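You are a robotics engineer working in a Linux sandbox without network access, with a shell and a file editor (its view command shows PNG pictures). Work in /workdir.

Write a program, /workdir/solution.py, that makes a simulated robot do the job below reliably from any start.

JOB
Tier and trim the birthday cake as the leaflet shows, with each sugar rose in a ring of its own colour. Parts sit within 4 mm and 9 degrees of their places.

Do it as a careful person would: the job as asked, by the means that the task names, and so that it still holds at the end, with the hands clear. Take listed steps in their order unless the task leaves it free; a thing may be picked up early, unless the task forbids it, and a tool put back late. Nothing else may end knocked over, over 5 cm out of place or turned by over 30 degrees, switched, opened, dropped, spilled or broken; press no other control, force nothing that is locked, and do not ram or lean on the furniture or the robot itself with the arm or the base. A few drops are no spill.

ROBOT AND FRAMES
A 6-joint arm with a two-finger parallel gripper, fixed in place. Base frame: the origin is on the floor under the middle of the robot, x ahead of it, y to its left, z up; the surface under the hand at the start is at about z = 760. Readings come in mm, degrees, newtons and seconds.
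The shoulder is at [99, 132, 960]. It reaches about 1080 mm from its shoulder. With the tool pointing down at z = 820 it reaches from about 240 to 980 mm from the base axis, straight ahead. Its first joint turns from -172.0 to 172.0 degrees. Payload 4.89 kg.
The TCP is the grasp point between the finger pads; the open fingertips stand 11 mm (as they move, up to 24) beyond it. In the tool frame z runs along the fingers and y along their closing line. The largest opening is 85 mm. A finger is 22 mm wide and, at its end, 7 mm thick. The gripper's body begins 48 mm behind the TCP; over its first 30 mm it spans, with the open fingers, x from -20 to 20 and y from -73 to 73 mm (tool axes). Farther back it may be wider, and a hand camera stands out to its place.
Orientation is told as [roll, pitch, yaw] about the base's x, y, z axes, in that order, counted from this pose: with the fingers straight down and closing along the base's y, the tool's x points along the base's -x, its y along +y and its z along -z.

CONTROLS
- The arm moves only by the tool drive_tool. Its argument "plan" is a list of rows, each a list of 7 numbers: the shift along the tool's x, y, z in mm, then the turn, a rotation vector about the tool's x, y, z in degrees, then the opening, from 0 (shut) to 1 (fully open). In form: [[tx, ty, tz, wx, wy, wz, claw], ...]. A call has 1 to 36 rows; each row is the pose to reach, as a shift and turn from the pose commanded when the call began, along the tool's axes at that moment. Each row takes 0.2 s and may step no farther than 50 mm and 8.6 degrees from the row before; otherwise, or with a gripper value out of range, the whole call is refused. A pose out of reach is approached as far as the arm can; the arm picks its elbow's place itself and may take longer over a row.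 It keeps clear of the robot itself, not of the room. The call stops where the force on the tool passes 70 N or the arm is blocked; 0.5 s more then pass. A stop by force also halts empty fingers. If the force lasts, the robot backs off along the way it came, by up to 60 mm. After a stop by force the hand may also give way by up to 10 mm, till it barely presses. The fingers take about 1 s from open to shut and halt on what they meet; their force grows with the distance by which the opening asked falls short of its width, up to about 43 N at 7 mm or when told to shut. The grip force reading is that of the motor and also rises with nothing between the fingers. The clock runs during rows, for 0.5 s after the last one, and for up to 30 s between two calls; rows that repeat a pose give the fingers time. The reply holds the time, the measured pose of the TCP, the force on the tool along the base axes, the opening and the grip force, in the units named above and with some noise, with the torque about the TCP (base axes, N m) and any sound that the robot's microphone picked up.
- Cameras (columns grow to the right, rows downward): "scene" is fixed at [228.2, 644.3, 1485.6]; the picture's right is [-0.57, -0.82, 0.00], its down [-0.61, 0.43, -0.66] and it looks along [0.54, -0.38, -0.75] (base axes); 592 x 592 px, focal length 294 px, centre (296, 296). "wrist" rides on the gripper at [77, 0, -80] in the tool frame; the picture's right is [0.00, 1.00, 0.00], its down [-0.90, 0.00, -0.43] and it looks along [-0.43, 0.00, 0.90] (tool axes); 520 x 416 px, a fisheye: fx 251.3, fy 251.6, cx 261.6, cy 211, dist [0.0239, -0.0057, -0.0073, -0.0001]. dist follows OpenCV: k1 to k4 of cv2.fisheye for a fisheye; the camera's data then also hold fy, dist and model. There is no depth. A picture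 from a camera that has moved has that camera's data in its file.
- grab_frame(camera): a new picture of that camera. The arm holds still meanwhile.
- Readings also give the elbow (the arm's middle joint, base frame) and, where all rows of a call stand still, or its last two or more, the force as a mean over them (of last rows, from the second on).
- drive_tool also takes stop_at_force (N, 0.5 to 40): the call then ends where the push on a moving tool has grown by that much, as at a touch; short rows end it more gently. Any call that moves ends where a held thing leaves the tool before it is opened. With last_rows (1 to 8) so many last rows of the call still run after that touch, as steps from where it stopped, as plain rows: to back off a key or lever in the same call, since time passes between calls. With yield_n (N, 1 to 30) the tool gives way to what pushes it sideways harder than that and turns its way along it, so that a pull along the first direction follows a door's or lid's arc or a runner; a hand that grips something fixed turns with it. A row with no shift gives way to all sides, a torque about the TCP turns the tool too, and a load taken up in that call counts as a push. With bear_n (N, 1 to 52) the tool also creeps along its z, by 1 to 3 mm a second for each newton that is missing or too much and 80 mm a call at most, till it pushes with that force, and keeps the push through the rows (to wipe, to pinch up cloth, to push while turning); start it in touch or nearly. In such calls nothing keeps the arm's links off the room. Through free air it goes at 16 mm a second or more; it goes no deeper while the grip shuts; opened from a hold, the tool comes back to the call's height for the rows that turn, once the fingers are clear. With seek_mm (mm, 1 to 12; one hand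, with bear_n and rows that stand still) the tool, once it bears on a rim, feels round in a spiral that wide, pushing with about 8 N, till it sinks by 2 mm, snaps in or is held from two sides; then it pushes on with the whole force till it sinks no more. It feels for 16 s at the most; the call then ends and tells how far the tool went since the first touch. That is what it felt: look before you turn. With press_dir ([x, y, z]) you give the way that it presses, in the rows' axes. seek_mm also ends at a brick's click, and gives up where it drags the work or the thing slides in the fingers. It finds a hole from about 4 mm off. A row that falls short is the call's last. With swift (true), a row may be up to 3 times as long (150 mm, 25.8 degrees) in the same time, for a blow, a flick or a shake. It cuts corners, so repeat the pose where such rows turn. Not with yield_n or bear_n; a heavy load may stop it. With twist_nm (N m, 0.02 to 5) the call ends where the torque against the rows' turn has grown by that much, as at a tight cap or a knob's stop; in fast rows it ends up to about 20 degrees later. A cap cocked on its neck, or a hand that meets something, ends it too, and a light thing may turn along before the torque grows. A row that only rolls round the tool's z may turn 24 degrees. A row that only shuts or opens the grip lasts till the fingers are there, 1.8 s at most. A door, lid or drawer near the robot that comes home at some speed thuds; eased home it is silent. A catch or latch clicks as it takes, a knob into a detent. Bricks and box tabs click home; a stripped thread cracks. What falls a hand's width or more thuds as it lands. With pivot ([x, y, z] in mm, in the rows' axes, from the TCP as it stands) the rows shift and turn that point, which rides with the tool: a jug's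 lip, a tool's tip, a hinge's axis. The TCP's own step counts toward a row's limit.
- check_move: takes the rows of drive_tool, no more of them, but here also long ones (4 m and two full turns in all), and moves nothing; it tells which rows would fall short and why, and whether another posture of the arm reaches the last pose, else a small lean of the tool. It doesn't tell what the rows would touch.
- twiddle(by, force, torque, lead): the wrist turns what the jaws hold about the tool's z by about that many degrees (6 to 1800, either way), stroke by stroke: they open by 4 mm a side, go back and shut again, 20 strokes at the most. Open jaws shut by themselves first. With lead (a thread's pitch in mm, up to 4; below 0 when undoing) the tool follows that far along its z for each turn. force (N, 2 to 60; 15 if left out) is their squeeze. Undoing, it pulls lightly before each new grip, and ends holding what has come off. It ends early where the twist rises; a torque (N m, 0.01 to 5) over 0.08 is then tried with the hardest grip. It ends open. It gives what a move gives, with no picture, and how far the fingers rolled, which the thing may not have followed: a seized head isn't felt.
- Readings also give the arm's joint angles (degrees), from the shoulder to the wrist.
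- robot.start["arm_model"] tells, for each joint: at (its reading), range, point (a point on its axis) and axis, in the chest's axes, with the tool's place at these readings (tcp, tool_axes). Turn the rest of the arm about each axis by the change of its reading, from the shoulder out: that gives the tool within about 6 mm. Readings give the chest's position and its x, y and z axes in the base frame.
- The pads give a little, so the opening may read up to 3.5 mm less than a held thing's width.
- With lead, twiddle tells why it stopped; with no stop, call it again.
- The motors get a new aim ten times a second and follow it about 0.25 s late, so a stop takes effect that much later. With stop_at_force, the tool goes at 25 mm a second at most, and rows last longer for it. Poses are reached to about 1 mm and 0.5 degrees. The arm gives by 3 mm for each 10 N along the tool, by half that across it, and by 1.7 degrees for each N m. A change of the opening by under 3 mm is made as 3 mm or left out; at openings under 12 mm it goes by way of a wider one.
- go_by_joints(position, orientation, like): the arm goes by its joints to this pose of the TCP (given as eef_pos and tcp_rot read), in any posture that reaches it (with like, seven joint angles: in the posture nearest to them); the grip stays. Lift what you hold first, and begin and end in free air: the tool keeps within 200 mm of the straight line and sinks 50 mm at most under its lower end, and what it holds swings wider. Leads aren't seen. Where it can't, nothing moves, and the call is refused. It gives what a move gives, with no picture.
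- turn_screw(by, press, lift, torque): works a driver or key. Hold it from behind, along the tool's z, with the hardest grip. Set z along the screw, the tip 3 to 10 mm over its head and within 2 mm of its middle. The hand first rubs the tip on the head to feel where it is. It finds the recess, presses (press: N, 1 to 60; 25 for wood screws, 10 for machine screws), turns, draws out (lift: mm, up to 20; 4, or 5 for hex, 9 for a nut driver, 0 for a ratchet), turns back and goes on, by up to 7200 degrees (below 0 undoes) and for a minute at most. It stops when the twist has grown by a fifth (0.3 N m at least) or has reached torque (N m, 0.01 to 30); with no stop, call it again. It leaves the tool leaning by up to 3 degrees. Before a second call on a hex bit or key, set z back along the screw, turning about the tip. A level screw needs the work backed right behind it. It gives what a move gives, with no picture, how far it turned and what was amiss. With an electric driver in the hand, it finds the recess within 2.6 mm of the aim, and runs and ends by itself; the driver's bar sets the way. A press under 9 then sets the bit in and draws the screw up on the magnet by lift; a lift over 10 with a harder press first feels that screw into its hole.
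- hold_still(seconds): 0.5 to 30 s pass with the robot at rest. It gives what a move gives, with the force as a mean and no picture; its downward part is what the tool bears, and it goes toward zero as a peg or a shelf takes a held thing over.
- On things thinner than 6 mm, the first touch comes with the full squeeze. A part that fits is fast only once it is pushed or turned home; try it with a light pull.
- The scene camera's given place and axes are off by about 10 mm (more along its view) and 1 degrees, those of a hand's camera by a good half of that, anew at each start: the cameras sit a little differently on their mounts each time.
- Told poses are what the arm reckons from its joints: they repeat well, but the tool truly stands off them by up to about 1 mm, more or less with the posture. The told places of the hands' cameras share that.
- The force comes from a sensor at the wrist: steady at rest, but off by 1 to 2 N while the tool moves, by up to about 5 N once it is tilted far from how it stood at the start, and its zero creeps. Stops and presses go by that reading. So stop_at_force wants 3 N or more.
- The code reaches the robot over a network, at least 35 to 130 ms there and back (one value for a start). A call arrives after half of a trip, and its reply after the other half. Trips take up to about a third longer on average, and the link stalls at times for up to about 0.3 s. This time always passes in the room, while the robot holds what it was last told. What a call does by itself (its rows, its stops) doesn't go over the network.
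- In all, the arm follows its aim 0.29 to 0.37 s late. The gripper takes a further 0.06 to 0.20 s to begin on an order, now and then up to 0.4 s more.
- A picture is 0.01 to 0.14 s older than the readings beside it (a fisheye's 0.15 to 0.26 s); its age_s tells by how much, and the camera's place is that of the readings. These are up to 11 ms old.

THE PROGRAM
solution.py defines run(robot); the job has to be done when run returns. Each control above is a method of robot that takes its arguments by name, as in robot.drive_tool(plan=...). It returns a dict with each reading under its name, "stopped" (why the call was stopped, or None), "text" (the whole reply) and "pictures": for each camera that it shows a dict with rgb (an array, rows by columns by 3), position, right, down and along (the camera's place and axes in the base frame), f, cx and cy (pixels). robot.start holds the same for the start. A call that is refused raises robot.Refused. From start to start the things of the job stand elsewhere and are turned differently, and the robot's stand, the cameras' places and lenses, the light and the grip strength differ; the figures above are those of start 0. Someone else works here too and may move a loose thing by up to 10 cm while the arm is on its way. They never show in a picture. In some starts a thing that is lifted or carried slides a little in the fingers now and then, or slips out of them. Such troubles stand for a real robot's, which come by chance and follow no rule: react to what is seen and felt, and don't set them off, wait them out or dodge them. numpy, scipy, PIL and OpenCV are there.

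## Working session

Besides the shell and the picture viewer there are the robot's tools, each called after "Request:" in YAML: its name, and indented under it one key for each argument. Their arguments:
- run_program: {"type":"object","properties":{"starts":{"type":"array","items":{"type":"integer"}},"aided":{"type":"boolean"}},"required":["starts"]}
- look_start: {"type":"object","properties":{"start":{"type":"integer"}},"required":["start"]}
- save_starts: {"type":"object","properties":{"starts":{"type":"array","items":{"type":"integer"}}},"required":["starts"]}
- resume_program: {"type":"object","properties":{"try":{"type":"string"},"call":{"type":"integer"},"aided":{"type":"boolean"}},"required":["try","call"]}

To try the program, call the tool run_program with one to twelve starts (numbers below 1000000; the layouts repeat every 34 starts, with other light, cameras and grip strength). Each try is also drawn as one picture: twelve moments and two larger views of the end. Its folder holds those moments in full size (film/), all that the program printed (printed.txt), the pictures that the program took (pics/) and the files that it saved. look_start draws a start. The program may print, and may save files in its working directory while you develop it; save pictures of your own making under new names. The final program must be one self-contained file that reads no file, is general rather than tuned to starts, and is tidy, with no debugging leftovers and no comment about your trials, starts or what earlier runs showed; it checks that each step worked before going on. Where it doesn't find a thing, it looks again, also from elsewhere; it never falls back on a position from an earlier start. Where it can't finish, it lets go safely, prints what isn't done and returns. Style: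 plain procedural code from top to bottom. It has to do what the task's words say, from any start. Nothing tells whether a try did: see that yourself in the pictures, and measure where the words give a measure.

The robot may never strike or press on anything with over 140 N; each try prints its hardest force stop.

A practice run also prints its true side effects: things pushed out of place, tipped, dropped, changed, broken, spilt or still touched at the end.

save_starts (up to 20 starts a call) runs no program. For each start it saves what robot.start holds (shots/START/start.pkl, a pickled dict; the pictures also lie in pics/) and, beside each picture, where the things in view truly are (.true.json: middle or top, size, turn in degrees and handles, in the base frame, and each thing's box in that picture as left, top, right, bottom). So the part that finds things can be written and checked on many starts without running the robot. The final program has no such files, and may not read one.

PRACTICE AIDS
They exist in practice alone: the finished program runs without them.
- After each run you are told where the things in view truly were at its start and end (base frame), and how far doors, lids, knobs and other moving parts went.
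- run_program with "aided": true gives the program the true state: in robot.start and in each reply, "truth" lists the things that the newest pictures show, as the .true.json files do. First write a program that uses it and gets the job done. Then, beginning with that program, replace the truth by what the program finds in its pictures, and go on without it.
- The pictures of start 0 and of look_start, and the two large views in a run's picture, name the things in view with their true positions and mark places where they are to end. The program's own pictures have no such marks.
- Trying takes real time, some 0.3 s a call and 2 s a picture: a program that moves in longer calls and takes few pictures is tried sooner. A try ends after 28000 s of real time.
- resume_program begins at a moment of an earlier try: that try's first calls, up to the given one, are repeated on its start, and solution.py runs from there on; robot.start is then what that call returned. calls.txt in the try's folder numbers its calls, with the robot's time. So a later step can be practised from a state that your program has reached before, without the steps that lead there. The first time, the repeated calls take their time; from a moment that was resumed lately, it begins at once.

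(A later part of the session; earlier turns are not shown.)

```bash
cd /workdir && cat src/d_cam.py src/e_fit.py src/f_shapes.py
```

```text
# ---------------------------------------------------------------- the hand camera

def take_picture():
    """A picture of the hand camera, with the hand's place beside it."""
    picture = dict(now["robot"].grab_frame(camera="wrist")["pictures"]["wrist"])
    left, _, right = np.linalg.svd(np.column_stack([picture["right"], picture["down"], picture["along"]]))
    picture.update(told_axes=left @ right, hand=(now["position"], now["axes"]), width=now["width"])
    return picture


def camera_pose(picture, mount=None):
    """The camera's true place and axes: the told ones, corrected by the error of its mount."""
    mount = now["mount"] if mount is None else mount
    told = picture["told_axes"]
    return picture["position"] + told @ mount[:3], told @ cv2.Rodrigues(np.radians(mount[3:]))[0]


def lens_factor(picture, angle):
    k, square = picture["dist"], angle * angle
    return 1 + square * (k[0] + square * (k[1] + square * (k[2] + square * k[3])))


def project(picture, points, mount=None):
    origin, axes = camera_pose(picture, mount)
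    local = (points - origin) @ axes
    flat = np.maximum(np.hypot(local[..., 0], local[..., 1]), 1e-9)
    angle = np.minimum(np.arctan2(flat, local[..., 2]), 1.6)
    scale = angle * lens_factor(picture, angle) / flat
    return np.stack([picture["cx"] + picture["f"] * scale * local[..., 0],
                     picture["cy"] + picture["fy"] * scale * local[..., 1]], -1)


def sample(image, pixels):
    """The image's values at these pixel positions; zero outside it."""
    flat = pixels.reshape(-1, 2).astype(np.float32)
    padded = np.zeros((-(-len(flat) // 256) * 256, 2), np.float32)
    padded[:len(flat)] = flat
    values = cv2.remap(image, padded.reshape(-1, 256, 2), None, cv2.INTER_LINEAR)
    return values.reshape(len(padded), -1)[:len(flat)].reshape(pixels.shape[:-1] + image.shape[2:])


def free_view(picture):
    """1 where the picture shows the bench, 0 where it shows the gripper or the lens's rim."""
    if "free" not in picture:
        free = np.zeros(picture["rgb"].shape[:2], np.uint8)
        cv2.circle(free, (round(picture["cx"]), round(picture["cy"])), 268, 1, -1)
        free[:3], free[:, :3], free[:, -3:], free[365:] = 0, 0, 0, 0
        balls = finger_balls(picture["width"])
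        position, axes = picture["hand"]
        centres = position + balls[:, :3] @ axes.T
        radii = (balls[:, 3] + 1.5) * picture["f"] / np.linalg.norm(centres - camera_pose(picture)[0], axis=1)
        pixels = project(picture, centres)
        for half in np.split(np.column_stack([pixels, radii]), 2):
            rims = half[:, None, :2] + half[:, None, 2:] * heading(np.arange(0, 360, 30))[:, :2]
            for group in (half[:, 2] > 0) & (balls[:len(half), 3] < 8), balls[:len(half), 3] > 8:
                cv2.fillConvexPoly(free, cv2.convexHull(rims[group].reshape(-1, 2).astype(np.int32)), 0)
        free[300:, :150], free[300:, -150:] = 0, 0
        picture["free"] = free.astype(np.float32)
    return picture["free"]


# ---------------------------------------------------------------- fitting shapes to pictures

def ramp(value):
    return np.clip(value + 0.5, 0, 1)


def balanced(picture):
    """The picture's colours as shares of the icing's white."""
    if "balanced" not in picture:
        picture["balanced"] = cv2.GaussianBlur((picture["rgb"] / now["white"]).astype(np.float32), (0, 0), 0.6)
    return picture["balanced"]


def colour_map(picture, colour):
    """From 0 to 1: how well each pixel matches the colour."""
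    if colour not in picture:
        hue, saturation, value = cv2.split(cv2.cvtColor(balanced(picture), cv2.COLOR_RGB2HSV))
        if colour == "hole":
            around = cv2.morphologyEx(value, cv2.MORPH_CLOSE, cv2.getStructuringElement(cv2.MORPH_ELLIPSE, (35, 35)))
            match = ramp((0.84 - value / (around + 0.01)) / 0.16)
        elif colour == "pale":
            match = ramp((0.2 - saturation) / 0.14) * ramp((value - 0.4) / 0.2)
        else:
            match = ramp((value - 0.1) / 0.08) * np.max(
                [ramp(((high - low) / 2 - np.abs(wrap(hue - (low + high) / 2))) / 8) * ramp((saturation - least) / 0.12)
                 for low, high, least in COLOURS[colour]], 0)
        picture[colour] = match.astype(np.float32)
    return picture[colour]


def lathe(profile, centre=0.0):
    """Points on a solid of revolution about z, from its (height, radius) pairs."""
    spokes = heading(np.arange(0.0, 360.0, 10.0))
    return np.vstack([centre + radius * spokes + height * UP for height, radius in profile])


def placed(body, points):
    return body["origin"] + np.asarray(points, float) @ body["axes"].T


def shifted(body, change, frame):
    """The body after a shift and a turn about its middle, both along the frame's axes."""
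    turn = cv2.Rodrigues(frame @ np.radians(change[3:6]))[0]
    middle = body["axes"][:, 2] * body.get("middle", 0.0)
    return dict(body, origin=body["origin"] + middle - turn @ middle + frame @ change[:3], axes=turn @ body["axes"])


def find_edges(picture, body, span):
    """Look up to span pixels to both sides of the body's outline for the edge of its colour.

    One row for each outline point in view: the point in the body's frame, the edge's
    pixel, the outline's normal, the edge's strength and its distance from the outline.
    """
    normals = heading(np.arange(0.0, 360.0, 10.0))[:, :2]
    steps = np.arange(-span - 2, span + 2.1, 0.5)
    rows = []
    for colour, points in body["pieces"]:
        pixels = project(picture, placed(body, points))
        reach = pixels @ normals.T
        index, way = np.nonzero(reach > reach.max(0) - 0.15)
        lines = pixels[index, None] + steps[:, None] * normals[way, None]
        match, rgb = sample(colour_map(picture, colour), lines), sample(balanced(picture), lines)
        drop = np.clip(match[:, :-8] - match[:, 8:], 0, 1)
        slope = np.linalg.norm(rgb[:, 3:-5] - rgb[:, 5:-3], axis=-1)
        score = drop * np.sqrt(slope) * np.exp(-0.3 * (steps[4:-4] / span) ** 2) + 1e-4
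        best = score.argmax(1)
        peak = score ** 6 * (np.abs(steps[4:-4] - steps[4 + best, None]) < 1.1)
        miss = peak @ steps[4:-4] / peak.sum(1)
        seen = sample(free_view(picture), lines).min(1) > 0.9
        rows.append(np.column_stack([points[index], pixels[index] + miss[:, None] * normals[way], normals[way],
                                     drop[np.arange(len(best)), best], miss])[seen])
    return np.vstack(rows)


def edge_misses(picture, body, edges, mount=None):
    offsets = project(picture, placed(body, edges[:, :3]), mount) - edges[:, 3:5]
    return np.sum(offsets * edges[:, 5:7], 1) * edges[:, 7]


def solve(misses, guess, tolerance):
    """Least squares in which misses beyond the tolerance count little and the unknowns stay near zero."""
    for _ in range(5):
        miss, nudges = misses(guess), 0.01 * np.eye(len(guess))
        slopes = np.column_stack([misses(guess + nudge) - miss for nudge in nudges]) / 0.01
        weighted = slopes.T / (1 + (miss / tolerance) ** 2)
        guess = guess - np.linalg.solve(weighted @ slopes + np.eye(len(guess)), weighted @ miss + guess)
    return guess


def outline_match(pictures, body):
    """The share of the body's outline, as far as it is in view, that lies on an edge."""
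    edges = np.vstack([find_edges(picture, body, 3) for picture in pictures])
    return np.sum((edges[:, 7] > 0.35) & (np.abs(edges[:, 8]) < 1.6)) / (len(edges) + 8)


def colour_cover(picture, body):
    """For each of the body's coloured pieces that is in view, the share of it that shows its colour."""
    covers = []
    for colour, points in body["pieces"]:
        pixels = project(picture, placed(body, 0.75 * points + 0.25 * points.mean(0)))
        free = sample(free_view(picture), pixels)
        if free.mean() > 0.5 and colour != "pale":
            covers.append(free @ sample(colour_map(picture, colour), pixels) / free.sum())
    return covers


def has_moved(picture, body):
    """True if the body's place is in view but none of its coloured pieces is there."""
    matches = [outline_match([picture], dict(body, pieces=[piece])) for piece in body["pieces"]]
    return max(colour_cover(picture, body), default=1) < 0.5 and max(matches) < 0.3


def fit_body(body, pictures, slack, spans=(6, 3, 2), frame=np.eye(3)):
    """Move the body onto its outlines. slack: how freely it shifts and turns along the frame's axes."""
    slack, change = np.array(slack, float), np.zeros(6)

    def misses(guess):
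        moved = shifted(body, guess * slack, frame)
        return np.concatenate([edge_misses(picture, moved, found) for picture, found in zip(pictures, edges)])

    for span in spans:
        edges = [find_edges(picture, shifted(body, change * slack, frame), span) for picture in pictures]
        change = solve(misses, change, span / 3)
    body = shifted(body, change * slack, frame)
    return dict(body, match=outline_match(pictures, body))


def top_view(pictures, colour, centre, half, step, quorum=1):
    """The colour as seen on a level square round the centre, and the points of that square."""
    side = np.arange(-half, half + step / 2, step)
    points = centre + grid(side, side, [0.0]).reshape(len(side), len(side), 3)
    return vote(pictures, colour, points, quorum), points


def vote(pictures, colour, points, quorum):
    """The mean match of the colour at the points, over the pictures that show them."""
    total, count = 0.0, 0.0
    for picture in pictures:
        pixels = project(picture, points)
        free = sample(free_view(picture), pixels)
        total, count = total + free * sample(colour_map(picture, colour), pixels), count + free
    return total / np.maximum(count, quorum)


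def find_pattern(pictures, body, half, turns):
    """Slide and turn the body on its level until its coloured marks lie on spots of their colours.

    The result holds "match", the share of the marks that were met.
    """
    spots = {}
    for colour in {colour for colour, _ in body["pieces"]}:
        view, points = top_view(pictures, colour, body["origin"], half + ROSE_CIRCLE + 20, 2.0)
        spots[colour] = np.clip((cv2.GaussianBlur(view, (0, 0), 3) - cv2.GaussianBlur(view, (0, 0), 8)) / 0.3, 0, 2)
    inside = np.linalg.norm(points - body["origin"], axis=-1) <= half
    best = dict(body, match=-1.0)
    for turn in turns:
        axes, total = turn_z(turn) @ body["axes"], 0.0
        for colour, mark in body["pieces"]:
            cells = np.rint(axes @ mark.mean(0) / 2).astype(int)
            total = total + np.tanh(1.5 * np.roll(spots[colour], (-cells[0], -cells[1]), (0, 1)))
        total = total * inside / len(body["pieces"])
        if total.max() > best["match"]:
            best = dict(body, axes=axes, match=total.max(), origin=points.reshape(-1, 3)[total.argmax()])
    return best


# ---------------------------------------------------------------- the things' shapes

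# A part's origin is where it rests on its seat; heights run from there along its axis.
#   outline: (height, radius) of what is coloured       rods: (from, to, radius) of its bulk
#   tip: how far it sinks as it is seated               hoops: (height, radius, thickness) of its brims
#   grips: (height, width, lowest, highest for the pads)
SHAPES = {
    "rose": dict(outline=[(0, 10.5), (5, 13.3), (14.5, 13.8), (19.3, 9)], middle=9.7, tip=21.0,
                 rods=[(9.7, 9.7, 14.6), (-18, 0, 3.2)], hoops=[],
                 grips=[(9.7, 27.2, -99, 99), (-12, 6.3, -99, -2)]),
    "bell": dict(outline=[(0, 19), (2, 19), (37, 14), (42, 11.5), (50.5, 2)], middle=24.0, tip=DOWEL_HEIGHT,
                 rods=[(14.5, 34, 14.5), (44, 48, 4)], hoops=[(3, 16, 3)], grips=[(27, 28.4, 9, 99)]),
    "candle": dict(outline=[(7, 5.5), (20, 5.5), (33, 5.5), (46, 5.5), (59, 5.5)], middle=33.0, tip=18.0,
                   rods=[(4, 58, 6), (3.5, 3.5, 7.5), (-16, 0, 2.5)], hoops=[], grips=[(44, 10.8, 10, 99)]),
    "pillar": dict(outline=[(45, 12), (55.5, 12)], middle=50.0, tip=49.0,
                   rods=[(8, 48, 12.5), (-43, 0, 6)], hoops=[], grips=[(46, 23.3, 8, 99)]),
    "tier": dict(outline=[(0, 8), (DOWEL_HEIGHT, 8)], middle=0.0, tip=TIER_PEG, rods=[(0, 24, 8)],
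                 hoops=[(-12, 45, 12), (-30, 45, 12), (-53, 57, 12)], grips=[(16, 16.0, 2, 99)]),
}

# The side views of the longer parts, by which they are found once they have fallen over.
#   flank: (height, radius)       tinted: the heights that show the part's colour
SIDE_VIEWS = {
    "bell": dict(flank=[(0, 19), (2, 19), (11, 14.3), (38, 14), (43, 10.5), (43.1, 4), (50, 3.5)], tinted=(0, 50)),
    "candle": dict(flank=[(-16, 2.4), (-0.1, 2.4), (0, 7.3), (7, 7.3), (7.1, 5.5), (59, 5.5)], tinted=(7, 59)),
    "pillar": dict(flank=[(-48, 1.5), (-39, 6), (-0.1, 6), (0, 12), (4, 12), (4.1, 10), (43.9, 10), (44, 12), (56, 12)],
                   tinted=(-48, 56)),
}

# How far from upright each part rests on its side.
RESTING_LEAN = {"rose": 88.0, "bell": 98.0, "candle": 92.0, "pillar": 90.0}


def make_part(kind, colour, origin, axis=UP):
    shape = SHAPES[kind]
    pieces = [(colour, lathe(shape["outline"]))]
    if kind == "pillar":
        pieces.append(("hole", lathe([(PILLAR_HEIGHT - 1.4, 5.2)])))
    return dict(kind=kind, colour=colour, origin=np.array(origin, float), middle=shape["middle"],
                axes=np.column_stack([*across(axis), axis]), pieces=pieces)


def middle_of(part):
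    return placed(part, part["middle"] * UP)


def make_cake(origin):
    """The top of the bottom tier: its rings, yellow and pink in turn."""
    rings = [("pink ring" if k % 2 else "yellow ring", lathe([(0, 9.9)], ROSE_CIRCLE * heading(45.0 * k)))
             for k in range(8)]
    return dict(origin=np.array(origin, float), axes=np.eye(3), pieces=rings)


def make_tier(origin):
    """The top of the top tier: its blue rings, which lie in line with its pegs."""
    rings = [("blue ring", lathe([(0, 8.1)], CANDLE_CIRCLE * heading(45.0 + 90 * k))) for k in range(4)]
    return dict(kind="tier", colour="white", origin=np.array(origin, float), middle=0.0, axes=np.eye(3), pieces=rings)


def make_seats():
    """Every place that the leaflet shows, on the bottom tier ("cake") or on the top tier."""
    def seat(kind, colour, base, offset, mark=None):
        marks = [(mark[0], lathe([(0, mark[1])], offset))] if mark else []
        return dict(kind=kind, colour=colour, base=base, offset=offset, marks=marks, filled=False)

    seats = [seat("tier", "white", "cake", (PILLAR_HEIGHT + TIER_HEIGHT - TIER_PEG) * UP),
             seat("bell", "brass", "tier", 0 * UP)]
    for angle in 0.0, 90.0, 180.0, 270.0:
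        straight, slanting = heading(angle), heading(angle + 45)
        seats += [seat("rose", "pink", "cake", ROSE_CIRCLE * slanting, ("pink ring", 9.9)),
                  seat("rose", "yellow", "cake", ROSE_CIRCLE * straight, ("yellow ring", 9.9)),
                  seat("pillar", "pale", "cake", PILLAR_CIRCLE * slanting, ("hole", 6.3)),
                  seat("candle", "blue", "tier", CANDLE_CIRCLE * slanting, ("blue ring", 8.1))]
    return seats


def empty_seats(kind, colour):
    return [seat for seat in world["seats"] if (seat["kind"], seat["colour"]) == (kind, colour) and not seat["filled"]]


def seat_place(seat):
    return placed(world[seat["base"]], seat["offset"])


def seated_part(seat):
    return make_part(seat["kind"], seat["colour"], seat_place(seat))


def bench_solids(middle):
    """The bench round the middle of its cake place: top, wall, shelf, shutter, leaflet; and the robot's stand."""
    def block(low, high):
        return box(middle + (np.array(low) + high) / 2, (np.array(high) - low) / 2, np.eye(3))

    slope = Rotation.from_euler("y", -61, degrees=True).as_matrix()
    return [block([-200, -1500, -300], [400, 520, 0]), block([380, -1500, 0], [500, 900, 900]),
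            block([305, -1500, 175], [400, 900, 225]), block([305, -1500, 330], [400, 900, 900]),
            box(middle + [172, 0, 0] + slope @ [150, 0, -80], [158, 218, 82], slope),
            drum([30, 0, 1050], 130, 1000)]


def part_solids(part):
    shape = SHAPES[part["kind"]]
    return ([rod(placed(part, low * UP), placed(part, high * UP), radius) for low, high, radius in shape["rods"]]
            + [drum(placed(part, height * UP) + thick * UP, radius + thick, 2 * thick)
               for height, radius, thick in shape["hoops"]])


def part_balls(part):
    """The part as balls [x, y, z, radius], in the frame that its place is given in."""
    shape = SHAPES[part["kind"]]
    balls = [[0, 0, height, radius] for low, high, radius in shape["rods"]
             for height in np.linspace(low, high, 1 + int(np.ceil((high - low) / 7)))]
    balls += [[*(radius * way[:2]), height, thick] for height, radius, thick in shape["hoops"]
              for way in heading(np.arange(0.0, 360.0, 20.0))]
    balls = np.array(balls, float)
    return np.column_stack([placed(part, balls[:, :3]), balls[:, 3]])


def fixtures():
    """The bench, the tray, the rack and the cake as far as it is built, as solids."""
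    top = world["cake"]["origin"]
    solids = world["bench"] + world["rack"] + [drum(top, CAKE_RADIUS + 2, CAKE_HEIGHT), drum(top - 68 * UP, 130, 19)]
    if world["tray"]:
        tray = world["tray"]
        boxes = [([0, 0, 2], [139, 120, 2]), ([-67, 0, 15], [45.5, 100, 15]), ([95.5, 0, 13], [18.5, 100, 13])]
        for side in -1, 1:
            boxes += [([side * 138, 0, 6], [2, 120, 6]), ([0, side * 118, 6], [140, 2, 6])]
        solids += [box(placed(tray, centre), half, tray["axes"]) for centre, half in boxes]
    return solids + [solid for seat in world["seats"] if seat["filled"] for solid in part_solids(seated_part(seat))]


def obstacles(*skip):
    """Everything known on the bench as solids, but for the parts to skip."""
    parts = [part for part in world["parts"] if not any(part is other for other in skip)]
    return fixtures() + [solid for part in parts for solid in part_solids(part)]
```

```bash
cd /workdir && cat src/g_find.py src/h_travel.py
```

```text
# ---------------------------------------------------------------- finding the things

def find_blobs(pictures, colour, centre, half, heights, blur):
    """The places where the pictures agree on a lump of the colour, the surest first."""
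    side = np.arange(-half, half + 1, 3.0)
    points = (centre * [1, 1, 0] + grid(side, side, heights)).reshape(len(side), len(side), len(heights), 3)
    score = ndimage.gaussian_filter(vote(pictures, colour, points, 2), blur / 3, mode="nearest")
    score, points = score[score > 0.52], points[score > 0.52]
    blobs = []
    while len(score) and len(blobs) < 12:
        blobs.append(points[score.argmax()])
        rest = np.linalg.norm(points - blobs[-1], axis=1) > 23
        score, points = score[rest], points[rest]
    return blobs


def pin_evidence(pictures, head, ways):
    """From 0 to 1, for each way: how clearly a pale pin stands out from a rose's head along it."""
    total, count = 0.0, 0.0
    for picture in pictures:
        sight = unit(head - camera_pose(picture)[0])
        spine = np.arange(12.0, 27.0, 2.0)[:, None] * ways[:, None]
        side = unit(np.cross(ways, sight))[:, None, None]
        pixels = project(picture, head + spine[:, :, None] + np.array([-4.8, -1.5, 1.5, 4.8])[:, None] * side)
        rgb = np.log(sample(balanced(picture), pixels) + 0.15)
        contrast = np.tanh(np.linalg.norm(rgb[:, :, [1, 2]] - rgb[:, :, [0, 3]], axis=-1) / 0.3)
        pale = sample(colour_map(picture, "pale"), pixels[:, :, 1:3])
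        hidden = (spine @ sight > 0) & (np.linalg.norm(np.cross(spine, sight), axis=-1) < 15)
        seen = sample(free_view(picture), pixels).min(-1) * ~hidden
        total, count = total + np.sum(seen * np.sqrt(np.prod(contrast * pale, -1)), 1), count + seen.sum(1)
    return total / (count + 4)


def settled(kind, axis):
    """The measured axis of a lying part, drawn toward the lean at which such a part rests if it is near that."""
    lean, resting = angle_between(axis, UP), RESTING_LEAN[kind]
    lean = np.radians((lean + 2 * resting) / 3 if abs(lean - resting) < 9 else lean)
    return np.sin(lean) * heading(bearing(axis)) + np.cos(lean) * UP


def fit_rose(pictures, colour, head):
    """A rose round this spot: its head by the outline, its axis by the pin."""
    rose = make_part("rose", colour, head - SHAPES["rose"]["middle"] * UP)
    slopes = grid(np.arange(0, 360, 3), np.arange(-90, 91, 3))
    ways = np.cos(np.radians(slopes[:, 1:])) * heading(slopes[:, 0]) + np.sin(np.radians(slopes[:, 1:])) * UP
    for spans in (6, 3), (3, 2):
        rose = fit_body(rose, pictures, [4, 4, 4, 0, 0, 0], spans)
        head = middle_of(rose)
        room = head[2] - floor_under(head)
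        ways = ways[ways[:, 2] * 30 > -room - 2]
        evidence = pin_evidence(pictures, head, ways)
        standing = room > 22 and evidence.max() < 0.5 or ways[evidence.argmax(), 2] < -0.85
        axis = UP if standing else settled("rose", -unit(evidence ** 12 @ ways + 1e-20 * ways[evidence.argmax()]))
        rose = dict(make_part("rose", colour, head - rose["middle"] * axis, axis), pin=evidence.max())
        ways = ways[angle_between(ways, ways[evidence.argmax()]) < 20]
    return fit_body(rose, pictures, [2, 2, 2, 0, 0, 0], (2,))


def floor_under(point, margin=0.0):
    """The height of the bench, or of the tier that lies under the point or within the margin of that."""
    top = world["cake"]["origin"]
    away = np.hypot(*(point - top)[:2]) - margin
    if world["tier"] and away < TIER_RADIUS and point[2] > top[2] + PILLAR_HEIGHT:
        return world["tier"]["origin"][2]
    return top[2] if away < CAKE_RADIUS else world["table"]


def in_the_open(part):
    """False for what seems to lie in the leaflet, the shelf or the wall."""
    return all(distance_to(solid, middle_of(part)) > 3 for solid in world["bench"])


def find_trimmings(pictures, centre, half, floor):
    """The roses, and the bell and the candles where they stand upright, on this level round the centre."""
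    parts, on_bench = [], floor == world["table"]
    feet = floor + np.array([26] if on_bench else [0, 9, 18])
    for spot in find_blobs(pictures, "blue", centre, half, np.arange(feet[0] + 26, feet[-1] + 39, 3), 2):
        parts += [fit_body(make_part("candle", "blue", [*spot[:2], foot]), pictures, [4, 4, 6, 0, 0, 0]) for foot in feet]
    for colour in "yellow", "pink":
        for spot in find_blobs(pictures, colour, centre, half, floor + np.arange(6 if on_bench else 12, 55, 3), 5):
            if floor_under(spot, 25 * on_bench) == floor:
                bell = fit_body(make_part("bell", "brass", [*spot[:2], floor + 3 * on_bench]), pictures, [4, 4, 3, 0, 0, 0])
                parts.append(bell if colour == "yellow" and bell["match"] > 0.6 else fit_rose(pictures, colour, spot))
    return [part for part in parts if part["match"] > (0.4 if on_bench else 0.5) and middle_of(part)[2] > floor + 6]


def find_tray(pictures, centre):
    """The purple tray: its middle, and its axes with x along its long side and away from the robot."""
    view, points = top_view(pictures, "purple", np.array([*centre[:2], world["table"] + 11]), 260, 1.5)
    labels = ndimage.label(view > 0.5)[0]
    spread = points[(labels > 0) & (np.bincount(labels.ravel())[labels] > 100)][:, :2].astype(np.float32)
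    if len(spread) == 0:
        return None
    middle, size, turn = cv2.minAreaRect(spread)
    turn = wrap(turn if size[0] > size[1] else turn + 90, 180)
    whole = np.abs(np.sort(size) - [240, 279]).max() < 8
    return dict(origin=np.array([*middle, world["table"]]), axes=turn_z(turn)) if whole else None


def find_pillars(pictures, centre, half, base):
    """The pillars that stand with their collars at this height: dark sockets in pale rims."""
    centre = np.array([*centre[:2], base + PILLAR_HEIGHT - 1])
    hole, points = top_view(pictures, "hole", centre, half, 1.0, 2)
    rim = top_view(pictures, "pale", centre, half, 1.0, 2)[0] * (1 - hole)
    around = [np.roll(rim, np.rint(8.5 * way[:2]).astype(int), (0, 1)) for way in heading(np.arange(0, 360, 30))]
    score = cv2.GaussianBlur(hole, (0, 0), 2) * np.mean(around, 0) ** 2
    spots = points[(score == ndimage.maximum_filter(score, 23)) & (score > 0.55)]
    pillars = [fit_body(make_part("pillar", "pale", [*spot[:2], base]), pictures, [2, 2, 0.3, 0, 0, 0], (3, 2))
               for spot in spots]
    return [pillar for pillar in pillars if pillar["match"] > 0.35]


def find_tier(pictures, centre, half, level):
    """The top tier, if it stands with its top at about this level."""
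    guess = find_pattern(pictures, make_tier([*centre[:2], level]), half, range(-45, 45, 5))
    tier = fit_body(guess, pictures, [5, 5, 2, 2, 2, 5])
    return [tier] if tier["match"] > 0.7 else []


def side_view(kind):
    """Heights along the part, its radius at each, and whether it shows its colour there."""
    flank, (low, high) = np.array(SIDE_VIEWS[kind]["flank"]), SIDE_VIEWS[kind]["tinted"]
    heights = np.arange(flank[0, 0] + 1.5, flank[-1, 0], 3.0)
    return heights, np.interp(heights, *flank.T), (heights > low) & (heights < high)


def side_match(pictures, kind, colour, middles, axes):
    """For many placings of a part: from 0 to 1, how well the better pictures show its two flanks there."""
    heights, radii, tinted = side_view(kind)
    spine = middles[:, None] + (heights - heights.mean())[:, None] * axes[:, None]
    offsets = radii[:, None] * [-1, -1, 1, 1] + [-1.4, 1.4, -1.4, 1.4]
    scores = []
    for picture in pictures:
        side = unit(np.cross(axes[:, None], spine - camera_pose(picture)[0]))
        pixels = project(picture, spine[:, :, None] + offsets[..., None] * side[:, :, None])
        rgb = np.log(sample(balanced(picture), pixels) + 0.15)
        step = np.linalg.norm(rgb[:, :, [0, 3]] - rgb[:, :, [1, 2]], axis=-1)
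        grain = np.linalg.norm(np.gradient(rgb[:, :, [0, 3]] + rgb[:, :, [1, 2]], axis=1), axis=-1) / 2
        edge = step / (step + grain + 0.03) * (0.75 + 0.25 * np.tanh(step))
        inner = 0.75 * pixels[:, :, [1, 2]] + 0.25 * pixels[:, :, [2, 1]]
        tint = np.where(tinted[:, None], *[sample(colour_map(picture, name), inner) for name in (colour, "pale")])
        scores.append(np.sqrt(np.mean(edge * tint * sample(free_view(picture), inner), 1).prod(-1)))
    return np.sort(scores, 0)[-max(2, len(pictures) - 1):].mean(0)


def side_guesses(picture, kind, colour, centre, half):
    """The three likeliest ways for the part to lie on the centre's level: (score, middle, axis, line of sight)."""
    radii = side_view(kind)[1]
    flanks = np.zeros((2, 2 * len(radii) - 1, 31), np.float32)
    for flank, sign in zip(flanks, (-1, 1)):
        flank[2 * np.arange(len(radii)), np.rint(15 + sign * radii / 1.5).astype(int)] = 1 / len(radii)
    side = np.arange(-half - 51, half + 52, 1.5)
    square, hub, guesses = grid(side, side, [0]), (len(side) - 1) / 2, []
    pixels = project(picture, centre + square).reshape(len(side), len(side), 2)
    view = np.dstack([np.log(sample(balanced(picture), pixels) + 0.15),
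                      sample(colour_map(picture, colour) * free_view(picture), pixels)])
    for turn in range(0, 180, 5):
        turned = cv2.warpAffine(view, cv2.getRotationMatrix2D((hub, hub), -turn, 1), view.shape[:2])
        grain, step = (np.linalg.norm(slope, axis=-1) for slope in np.gradient(2 * turned[..., :3], axis=(0, 1)))
        edge = step / (step + 2 * grain + 0.03) * cv2.dilate(turned[..., 3], np.ones((1, 3)))
        for end in 1, -1:
            score = np.prod([cv2.filter2D(edge, -1, flank[::end].copy()) for flank in flanks], 0)
            for k in np.flatnonzero((score == cv2.dilate(score, np.ones((41, 41)))) & (score > 0.05)):
                guesses.append((score.flat[k], centre + turn_z(turn) @ square[k], heading(turn)))
    best = []
    for score, middle, axis in sorted(guesses, key=lambda guess: -guess[0]):
        if len(best) < 3 and all(np.linalg.norm(middle - other[1]) > 25 for other in best):
            best.append((score, middle, axis, middle - camera_pose(picture)[0]))
    return best


def fit_side(pictures, kind, colour, middles, axes):
    """The best of these placings of a lying part, refined by ever finer trials round the good ones."""
    chance = np.random.default_rng(0)
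    for spread in 3, 2, 2, 1.3, 1, 0.7, 0.5:
        scores = side_match(pictures, kind, colour, middles, axes)
        good = np.argsort(-scores)[:8]
        middle, axis, picks = middles[good].mean(0), unit(axes[good].mean(0)), chance.choice(good, 100)
        middles = middles[picks] + spread * (0.6 * chance.normal(size=(100, 3)) + chance.normal(size=(100, 1)) * axis)
        axes = unit(axes[picks] + spread * 0.02 * chance.normal(size=(100, 3)))
    axis = settled(kind, axis)
    return dict(make_part(kind, colour, middle - side_view(kind)[0].mean() * axis, axis), match=scores.max())


def find_fallen(pictures, kind, colour, centre, half, floor):
    """The pillars, candles or bells that lie on this level round the centre, or lean on something there."""
    level = np.array([*centre[:2], floor + side_view(kind)[1].max()])
    guesses = [guess for picture in pictures[-4:] for guess in side_guesses(picture, kind, colour, level, half)]
    rise, slope = grid(np.arange(-3, 34, 3), np.arange(-0.6, 0.61, 0.1)).T[..., None]
    found = []
    for _, middle, axis, sight in sorted(guesses, key=lambda guess: -guess[0])[:8]:
        for end in 1, -1:
            part = fit_side(pictures, kind, colour, middle + rise * sight / sight[2],
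                            end * unit(axis + slope * sight / sight[2]))
            balls = part_balls(part)
            resting = -6 < ball_gap(balls[None, :, :3], balls[:, 3], fixtures(), 20.0)[0] < 5
            if part["match"] > 0.54 and abs(part["axes"][2, 2]) < 0.5 and resting:
                found.append(part)
    return found


# ---------------------------------------------------------------- getting about

def load_balls():
    return None if now["held"] is None else part_balls(now["held"])


def routes(start, goal):
    """Ways from start to goal, the quickest first: straight, over the top, drawn back; then scattered detours."""
    found = [[goal]]
    for lift, back in grid([0, 35, 70, 110, 160, 220, 300], [0, 70, 150]):
        height = min(start[2], goal[2]) + lift
        rise, fall = [np.array([*(pose[:2] - back * unit(pose[:2])), max(height, pose[2]), *pose[3:]])
                      for pose in (start, goal)]
        half = (rise + fall) / 2
        easy = np.array([*(unit(half[:2]) * np.clip(np.hypot(*half[:2]), 520, 700)), half[2], half[3], 0])
        found += [[rise, goal], [fall, goal], [rise, fall, goal], [rise, easy, fall, goal]]

    def rows(route):
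        legs = np.diff([start] + route, axis=0)
        return np.sum(np.maximum(np.linalg.norm(legs[:, :3], axis=1) / 45, np.hypot(*legs[:, 3:].T) / 7.6) + 1)

    scatter = np.random.default_rng(0).uniform([-120, -80, 0, -30, -25], [40, 80, 130, 30, 25], (120, 2, 5))
    detours = [[raised(start, first[2] / 2), start + first, goal + second, raised(goal, second[2] / 2), goal]
               for first, second in scatter]
    return sorted(found, key=rows) + detours


def travel(goal, step=45.0, settle=3):
    """Go to the pose by a way that keeps the arm, the hand and what it holds clear of everything."""
    start, solids, load = now["pose"], obstacles(), load_balls()
    opening = max(now["opening"], now["width"])
    at_start, at_goal = np.maximum(clearance([start, goal], opening, solids, load, reserve=0.0), -8.0)
    best, best_margin = None, 7.0
    for route in routes(start, goal) if at_goal > 0 else []:
        poses = np.vstack([steps_along(a, b, 12.0, 4.0) for a, b in zip([start] + route, route)])
        from_start, to_goal = (np.linalg.norm((poses - end) * [1, 1, 1, 2, 2], axis=1) for end in (start, goal))
        room = clearance(poses, opening, solids, load, 21.0, 0.0)
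        margin = room[room < np.minimum(at_start + 0.25 * from_start, at_goal + 0.25 * to_goal) - 3].min(initial=20)
        if margin > best_margin:
            best, best_margin = route, margin
        if margin >= 20:
            break
    if best is None:
        raise Trouble("there is no clear way")
    arrived = move(*best, step=step, settle=settle)
    check_hold()
    if not arrived:
        raise Trouble(f"a move ended early ({now['reply']['stopped']})")


def look_at(target, count=1, distance=210.0, slants=(0, 20, 40), earlier=()):
    """Pictures of the target from that many sides, all well apart from the earlier ones."""
    if now["held"] is None:
        now["opening"] = FULL_OPEN
    yaw, slant, offset, reach = grid(np.arange(-165, 190, 15), slants, [20, 32], [distance, 1.25 * distance]).T
    sights = np.sin(np.radians(slant))[:, None] * heading(yaw) - np.cos(np.radians(slant))[:, None] * UP
    poses = np.column_stack([target - reach[:, None] * sights, yaw, slant - offset + 8])
    poses[:, :3] -= hand_axes(poses) @ CAMERA_AT
    solids = obstacles()
    lines = target - np.arange(35.0, 200.0, 10.0)[:, None] * sights[:, None]
    merit = 0.3 * np.minimum(ball_gap(lines, np.zeros(lines.shape[1]), solids, 12.0), 12) - (reach - distance) / 25
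    merit[clearance(poses, now["opening"], solids, load_balls()) < 24] = -np.inf
    pictures = list(earlier)
    for _ in range(count + 3):
        apart = np.min([angle_between(sights, target - camera_pose(p)[0]) for p in pictures] + [45 + 0 * yaw], 0)
        effort = np.linalg.norm((poses - now["pose"]) / [200, 200, 200, 45, 45], axis=1)
        best = np.argmax(merit + apart / 4 - effort)
        if len(pictures) == count + len(earlier) or merit[best] == -np.inf:
            break
        merit[best] = -np.inf
        try:
            travel(poses[best])
        except Trouble:
            if now["reply"]["stopped"]:
                raise
            continue
        pictures.append(take_picture())
    if not pictures:
        raise Hidden("there is no place to look from")
    return pictures
```

```bash
cd /workdir && cat src/i_survey.py src/j_plan.py
```

```text
# ---------------------------------------------------------------- keeping track of the bench

def find_cake():
    """Look over the bench from high up, in front of the robot and to both sides, for the ring of rings."""
    for angle, radius in (25, 610), (25, 520), (-5, 580), (50, 600), (-35, 580):
        if not move([*(radius * heading(angle)[:2]), BENCH_TOP + 370, angle - 25, -8], settle=3):
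            break
        picture = take_picture()
        pixels = picture["rgb"].reshape(-1, 3)
        low, high = np.percentile(pixels.min(1), [90, 96])
        now["white"] = np.median(pixels[(pixels.min(1) >= low) & (pixels.min(1) <= high)], 0)
        guess = make_cake([*now["position"][:2], BENCH_TOP + CAKE_HEIGHT])
        cake = fit_body(find_pattern([picture], guess, 300, range(-45, 45, 3)), [picture], [5, 5, 10, 0, 0, 2])
        if cake["match"] > 0.7 and len(find_edges(picture, cake, 2)) > 200:
            now["white"] = np.median(sample(picture["rgb"], project(picture, lathe([(0, 68)], cake["origin"]))), 0)
            return cake
    raise Trouble("the bottom tier is not to be seen")


def note_bench(cake):
    table = cake["origin"][2] - CAKE_HEIGHT
    world.update(cake=cake, table=table, middle=np.array([*cake["origin"][:2], table]))
    world["bench"] = bench_solids(world["middle"])


def calibrate():
    """Find how the hand camera sits on its mount from several views of the cake's rings."""
    cake = world["cake"]
    pictures = look_at(cake["origin"], 2, 215, (0, 10))
    pictures = look_at(cake["origin"], 4, 215, (-20, 25, 42), pictures)
    seen = [(p, fit_body(find_pattern([p], cake, 34, range(-6, 7, 2)), [p], [5, 5, 10, 1, 1, 2])) for p in pictures]
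    seen = [(picture, find_edges(picture, body, 2)) for picture, body in seen if body["match"] > 0.7]
    slack = np.array([20, 20, 20, 0, 0, 5, 10, 10, 10, 1, 1, 1])

    def misses(guess):
        moved = shifted(cake, (guess * slack)[:6], np.eye(3))
        return np.concatenate([edge_misses(picture, moved, edges, (guess * slack)[6:]) for picture, edges in seen])

    if len(seen) < 4:
        raise Trouble("the cake's rings were seen from too few sides")
    best = solve(misses, solve(misses, np.zeros(12), 20.0), 0.5)
    if np.median(np.abs(misses(best))) > 0.5:
        raise Trouble("the views of the cake do not agree")
    now["mount"] = (best * slack)[6:]
    note_bench(shifted(cake, (best * slack)[:6], np.eye(3)))


def with_marks(name, body):
    """A tier with all that shows its place: empty rings and holes, and the parts seated on it."""
    pieces = []
    for seat in world["seats"]:
        if seat["base"] == name and seat["filled"] and seat["kind"] in ("rose", "candle"):
            pieces += make_part(seat["kind"], seat["colour"], 0 * UP)["pieces"]
            pieces[-1] = pieces[-1][0], pieces[-1][1] + seat["offset"]
        elif seat["base"] == name and not seat["filled"]:
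            pieces += seat["marks"]
    return dict(body, pieces=pieces)


def locate(name, pictures):
    """Measure anew where the bottom tier ("cake") or the seated top tier stands."""
    slack = [3, 3, 0, 0, 0, 2]
    body = fit_body(with_marks(name, world[name]), pictures, slack)
    if body["match"] < 0.55:
        body = fit_body(with_marks(name, find_pattern(pictures, world[name], 130, range(-44, 45, 4))), pictures, slack)
    log("locate", name, body["origin"] - world[name]["origin"], body["match"])
    if body["match"] < 0.45:
        raise Trouble(f"the {name} is not where it was")
    world[name] = dict(body, pieces=world[name]["pieces"])


def note_parts(found, pictures, kinds):
    """Put newly found parts on the list or in their seats, and strike off those that are seen to be gone."""
    fresh = []
    for part in sorted(filter(in_the_open, found), key=lambda part: (part["kind"] != "bell", -part["match"])):
        seats = [seat for seat in empty_seats(part["kind"], part["colour"]) if world[seat["base"]]]
        seated = [seated_part(seat) for seat in world["seats"] if seat["filled"] and seat["kind"] != "tier"]
        wanted = empty_seats(part["kind"], part["colour"])
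        if wanted and all(np.linalg.norm(middle_of(part) - middle_of(other)) > 20 for other in fresh + seated):
            fresh.append(part)
            for seat in seats:
                upright = angle_between(part["axes"][:, 2], UP) < 2
                if upright and np.linalg.norm(part["origin"] - seat_place(seat)) < 3.5:
                    seat["filled"] = part["seated"] = True
                    world["tier"] = part if part["kind"] == "tier" else world["tier"]
    kept = []
    for part in world["parts"]:
        middle = middle_of(part)
        replaced = any(np.linalg.norm(middle_of(new) - middle) < 20 for new in fresh)
        in_view = sum(sample(free_view(picture), project(picture, middle[None]))[0] > 0.9
                      and np.linalg.norm(camera_pose(picture)[0] - middle) < 330 for picture in pictures)
        gone = in_view >= 2 and shows_outline(part) and outline_match(pictures, part) < 0.2
        if part["kind"] not in kinds or not (replaced or gone):
            kept.append(part)
    world["parts"] = kept + [part for part in fresh if "seated" not in part]


def shows_outline(part):
    """False for a lying pillar, which may be white on white."""
    return part["kind"] != "pillar" or part["axes"][2, 2] > 0.9


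def find_parts(kind, colour, pictures, centre, half, anywhere):
    """Note the parts that the pictures show round the centre: as they are laid out, or also fallen and on the cake."""
    table, top, found = world["table"], world["cake"]["origin"][2], []
    floors = {table} | {floor_under(np.array([*centre[:2], z]), half) for z in (top, top + 200) if anywhere}
    for floor in floors:
        if kind == "pillar":
            for height in range(0, 50, 7) if floor > table else [56, 51] if anywhere else [56]:
                found += find_pillars(pictures, centre, half, floor + height)
        elif kind == "tier":
            for height in [TIER_HEIGHT + 4] if floor == table else [110, 116, 122]:
                found += find_tier(pictures, centre, half, floor + height)
        else:
            found += find_trimmings(pictures, centre, half, floor)
        if anywhere and kind in SIDE_VIEWS:
            found += find_fallen(pictures, kind, colour, centre, half, floor)
    note_parts(found, pictures, (kind,) if kind in ("pillar", "tier") else ("rose", "bell", "candle"))


def survey_trimmings():
    """Look over the right of the bench for the tray, the roses, the bell and the candles."""
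    pictures, centre = [], world["middle"] + [40, -340, 0]
    for ahead, slant in (-90, 0), (130, 20), (-90, 25), (130, 25):
        pictures = look_at(world["middle"] + [ahead, -330, 15], 1, 280, (slant,), pictures)
    for _ in range(3):
        world["tray"] = find_tray(pictures, centre)
        if world["tray"]:
            return find_parts("rose", "pink", pictures, centre, 260, False)
        pictures = look_at(centre, 1, 320, (0, 20), pictures)
    raise Trouble("the tray of trimmings is not to be seen")


def survey_pillars_and_tier():
    """Look over the left of the bench for the pillars in their rack and for the top tier."""
    pictures, centre = [], world["middle"] + [20, 300, 90]
    for count in 2, 1, 1:
        pictures = look_at(centre, count, 270, (10, 30, 45), pictures)
        find_parts("pillar", "pale", pictures, centre, 190, False)
        find_parts("tier", "white", pictures, centre, 220, False)
        spots = np.array([pillar["origin"] for pillar in loose("pillar", "pale")])
        if len(spots) == 4 and loose("tier", "white"):
            break
    if len(spots) >= 2:
        axes = turn_z(bearing(np.linalg.svd(spots - spots.mean(0))[2][0]))
        world["rack"] = [box(spots.mean(0) - 37 * UP, [110 + 28 * (4 - len(spots)), 21, 19], axes)]


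def search(kind, colour):
    """Look where a part was lost; while none of its kind is known, go on over the whole bench."""
    lost, world["lost"] = world["lost"], None
    spots = [world["middle"] + offset for offset in grid([-90, 120], [-560, -340, -150, 150, 340], [0])]
    spots = sorted(spots + [world["cake"]["origin"]],
                   key=lambda spot: np.linalg.norm(spot - (now["position"] if lost is None else lost)))
    for spot in spots if lost is None else [lost] + spots:
        spot = np.array([*spot[:2], floor_under(spot + 200 * UP) + 25])
        try:
            find_parts(kind, colour, look_at(spot, 3, 240, (0, 15, 30)), spot, 150, True)
        except Hidden:
            continue
        log("search", spot - world["middle"], [middle_of(part).round().tolist() for part in loose(kind, colour)])
        if loose(kind, colour) or not empty_seats(kind, colour):
            return
    raise Missing(f"a {kind} is not to be found")


def look_closely(part):
    """The part as measured from close by, or the like of it nearby if it has been moved."""
    kind, colour = part["kind"], part["colour"]
    for _ in range(3):
        centre, pictures = middle_of(part), []
        standing = part["axes"][2, 2] > 0.99
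        astray = floor_under(centre) > world["table"] or (kind in SIDE_VIEWS and not standing)
        slants = (0, 20, 40, 50) if kind == "pillar" and standing else (0, 20, 40)
        for count in 2, 1, 1:
            try:
                pictures = look_at(centre, count, 200, slants, pictures)
            except Hidden:
                forget(part)
                raise
            find_parts(kind, colour, pictures, centre, 120, astray)
            like = [other for other in loose(kind, colour) if np.linalg.norm(middle_of(other) - centre) < 150]
            near = min(like, key=lambda other: np.linalg.norm(middle_of(other) - centre), default=None)
            if near is None or near is part:
                astray = True
            elif np.linalg.norm(middle_of(near) - centre) > 30:
                break
            elif near["axes"][2, 2] > 0.99 or len(pictures) > (2 if near.get("pin", 1) > 0.4 else 3):
                return near, pictures
        if near is None or near is part:
            break
        part = near
    forget(part)
    raise Trouble(f"the {kind} is not where it was")


def forget(part):
    world["parts"] = [other for other in world["parts"] if other is not part]


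def mishaps_at(part):
    """The attempts that failed on a part in this place."""
    return [mishap for mishap in world["mishaps"] if np.linalg.norm(mishap["place"] - middle_of(part)) < 6]


def loose(kind, colour):
    return [part for part in world["parts"] if (part["kind"], part["colour"]) == (kind, colour)]


# ---------------------------------------------------------------- choosing a grip

YAWS = np.arange(-165.0, 200.0, 15.0)
PLAY = 11.0     # how much wider than a part the fingers stand when they go round it
HOVER = 50.0


def turns_of(yaw, period):
    """The yaws in the wrist's range that differ from this one by whole periods."""
    yaws = wrap(yaw, period) + period * np.arange(-4, 5)
    return yaws[(yaws > -180) & (yaws < 215)]


def shaft_room(poses, opening, solids, heights):
    """The least room that the hand has on its way straight down to each pose."""
    room = clearance(poses, opening, solids, limit=12.0)
    for height in heights:
        clear = room > 0
        if clear.any():
            above = clearance(poses[clear] + [0, 0, height, 0, 0], opening, solids, limit=25.0)
            room[clear] = np.minimum(room[clear], above - min(height / 4, 8))
    return room


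def list_grips(part, daring, solids):
    """The ways to take the part with room to spare, the best first.

    With daring 1 and 2 the fingers may close askew to the part and take it ever nearer to their tips.
    Each grip holds the hand's pose and "slant", the hand's tilt at which the part stands upright.
    """
    kind, axis, grips = part["kind"], part["axes"][:, 2], []
    skews = [[0], [-30, -15, 0, 15, 30], [-40, -30, -20, -10, 0, 10, 20, 30, 40]][daring]
    slim = kind == "candle" and axis[2] < 0.9
    asides = [-8, -4, 0, 4, 8] if slim or daring == 2 else [-6, -3, 0, 3, 6] if daring else [-5, 0, 5]
    depths = ([5, 7, 10] if kind == "rose" or slim else [6, 9, 12, 16]) + [3.5, 2.2][:daring + slim]
    play = PLAY - 4 * (daring == 2)
    if kind == "tier":
        yaws = turns_of(bearing(part["axes"][:, 0]), 90)
    elif abs(axis[2]) > 0.99:
        yaws = YAWS
    else:
        yaws = np.concatenate([turns_of(bearing(axis) + skew, 180) for skew in skews])
    tilts = np.arange(-70, 50, 5) if len(yaws) < 20 else np.arange(-60, 50, 10)
    for rank, (height, width, lowest, highest) in enumerate(SHAPES[kind]["grips"]):
        yaw, tilt, aside, depth = grid(yaws, tilts, asides, depths).T
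        poses = np.column_stack([0 * yaw, 0 * yaw, 0 * yaw, yaw, tilt])
        axes, tip = hand_axes(poses), finger_reach(width)
        touch = np.column_stack([aside, 0 * aside, tip - depth])
        poses[:, :3] = placed(part, height * UP) - np.einsum("nij,nj->ni", axes, touch)
        corners = poses[:, None, :3] + grid([-11, 11], [-3, 3], [tip, tip - 37]) @ axes.transpose(0, 2, 1)
        along, skew = (corners - part["origin"]) @ axis, np.abs(axes[:, :, 1] @ axis)
        slant = wrap(tilt - np.degrees(np.arctan2(-heading(yaw) @ axis, axis[2])))
        fits = (along.min(1) > lowest) & (along.max(1) < highest) & ((np.abs(slant) < 45) | (axis[2] < 0.9))
        fits &= (rank == 0) | (skew < 0.2)
        room = np.full(len(poses), -1.0)
        room[fits] = shaft_room(poses[fits], width + play, solids, (8, 20, 35, HOVER))
        merit = (np.minimum(room, 4.5) + 0.25 * depth - 0.12 * np.abs(aside) - 0.012 * np.abs(tilt) - 2.5 * rank
                 - 4 * skew - 0.004 * np.abs(yaw - now["pose"][3]))
        for failed in [mishap["pose"] for mishap in mishaps_at(part) if mishap["pose"] is not None]:
            merit -= 2 * (np.abs(poses[:, 3:] - failed[3:]).max(1) < 12)
        for k in np.flatnonzero(room > 0.8):
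            grips.append(dict(pose=poses[k], height=height, width=width, play=play, slant=slant[k],
                              merit=merit[k], room=room[k]))
    return sorted(grips, key=lambda grip: -grip["merit"])


def in_tool(part, position, axes):
    """The part's place in the frame of a tool that stands so."""
    return dict(part, origin=(part["origin"] - position) @ axes, axes=axes.T @ part["axes"])


def in_base(held, position, axes):
    return dict(held, origin=position + axes @ held["origin"], axes=axes @ held["axes"])


def putting_poses(held, place, yaws, lean=0.0):
    """The hand's poses that bring the held part's origin to the place, leaning so far from upright."""
    slant = np.degrees(np.arctan2(-held["axes"][0, 2], -held["axes"][2, 2]))
    poses = np.column_stack([np.zeros((len(yaws), 3)), yaws, np.full(len(yaws), wrap(slant + lean))])
    poses[:, :3] = place - hand_axes(poses) @ held["origin"]
    return poses


def plan_seating(held, width, seats, solids):
    """The best seat for the held part, the hand's yaw there and how far above it to let go."""
    best = None
    for seat in seats:
        yaws = YAWS
        if held["kind"] == "tier":
            twist = bearing(hand_axes([0, 0, 0, 0, putting_poses(held, UP, [0])[0, 4]]) @ held["axes"][:, 0])
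            yaws = turns_of(bearing(world["cake"]["axes"][:, 0]) - twist, 90)
        for drop in 1.5, 3.5, 5.5:
            poses = putting_poses(held, seat_place(seat) + drop * UP, yaws)
            room = shaft_room(poses, width + PLAY, solids, (8, 20, 35, 65, 110))
            merit = (np.minimum(room, 4) + np.minimum(clearance(poses + [0, 0, 15, 0, 0], width, solids), 25) / 10
                     - 0.7 * drop - 0.008 * np.abs(yaws - now["pose"][3]) - 100 * (room < 1.5))
            if room[merit.argmax()] >= 1.5 and (best is None or merit.max() > best["merit"]):
                best = dict(seat=seat, yaw=yaws[merit.argmax()], drop=drop, merit=merit.max())
    return best


def plan_laying(held, width, solids, widely):
    """A pose that puts the held part down on the free bench, such that it can be taken up well.

    The bell and the top tier are stood up and the others laid on their side. Widely, all but
    the top tier may come down at any lean.
    """
    spots = world["middle"] + grid([-40, 60], [-560, -660], [0])
    spot = spots[np.argmax(ball_gap(spots[:, None] + 45 * UP, np.zeros(1), solids[len(world["bench"]):], 85.0))]
    leans = [0] if held["kind"] in ("bell", "tier") else [-90, 90]
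    if widely and held["kind"] != "tier":
        leans = [-90, 90, -70, 70, -50, 50, -115, 115, -140, 140, 180]
    balls, best = part_balls(held), None
    for lean, drop in grid(leans, [0, 2.5, 5]):
        poses = putting_poses(held, spot, YAWS, lean)
        poses[:, 2] = spot[2] + drop - np.min(balls[:, :3] @ hand_axes(poses[0])[2] - balls[:, 3])
        room = shaft_room(poses, width + PLAY, solids, (10, HOVER))
        for swing in -20, 20:
            again = np.column_stack([np.tile(spot + 35 * UP, (len(YAWS), 1)),
                                     wrap(YAWS + 90 + 90 * np.sign(lean)) + swing, np.full(len(YAWS), -45.0)])
            room[(clearance(again, 40, solids) < 8) & (0 < abs(lean) < 180)] = -1
        merit = (np.minimum(room, 3) - 0.6 * drop - 0.005 * np.abs(YAWS - now["pose"][3]) - 100 * (room < 1)
                 - 0.1 * abs(abs(lean) - 90))
        if room[merit.argmax()] >= 1 and (best is None or merit.max() > best["merit"]):
            best = dict(pose=poses[merit.argmax()], drop=drop, merit=merit.max())
    return best


def choose_grip(part, seats, solids):
    """The best grip from which the part goes straight into a seat, else one to put it down with, else None."""
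    square = list_grips(part, 0, solids)
    for stage in "seat", "lay", "lay anyhow", "tight":
        direct, choices, tried = stage == "seat", [], set()
        grips = square if stage in ("seat", "lay") else list_grips(part, 1 + (stage == "tight"), solids)
        liked = 0 if part["kind"] in ("tier", "bell") else 20
        for grip in sorted(grips, key=lambda grip: direct * 0.025 * abs(grip["slant"] - liked) - grip["merit"]):
            held = in_tool(part, grip["pose"][:3], hand_axes(grip["pose"]))
            key = (round(grip["slant"]), *np.round(held["origin"]))
            tilt = abs(grip["slant"]) if direct else abs(abs(grip["slant"]) - 90) * (stage == "lay")
            if key in tried or len(choices) >= 5 or len(tried) > 40 or tilt > 66 or direct and grip["width"] < 8:
                continue
            tried.add(key)
            if direct:
                plan = plan_seating(held, grip["width"], seats, solids)
            else:
                plan = plan_laying(held, grip["width"], solids, stage != "lay")
            if plan:
                choices.append((grip["merit"] + 0.5 * plan["merit"] - direct * 0.025 * abs(grip["slant"] - liked), grip))
        if choices:
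            return dict(max(choices, key=lambda choice: choice[0])[1], direct=direct)
    return None


def find_hindrance(part):
    """The loose neighbour without which the part could be gripped, if there is one."""
    for other in sorted(world["parts"], key=lambda other: np.linalg.norm(middle_of(other) - middle_of(part)))[1:4]:
        if choose_grip(part, [], obstacles(part, other)):
            return other
    return None
```

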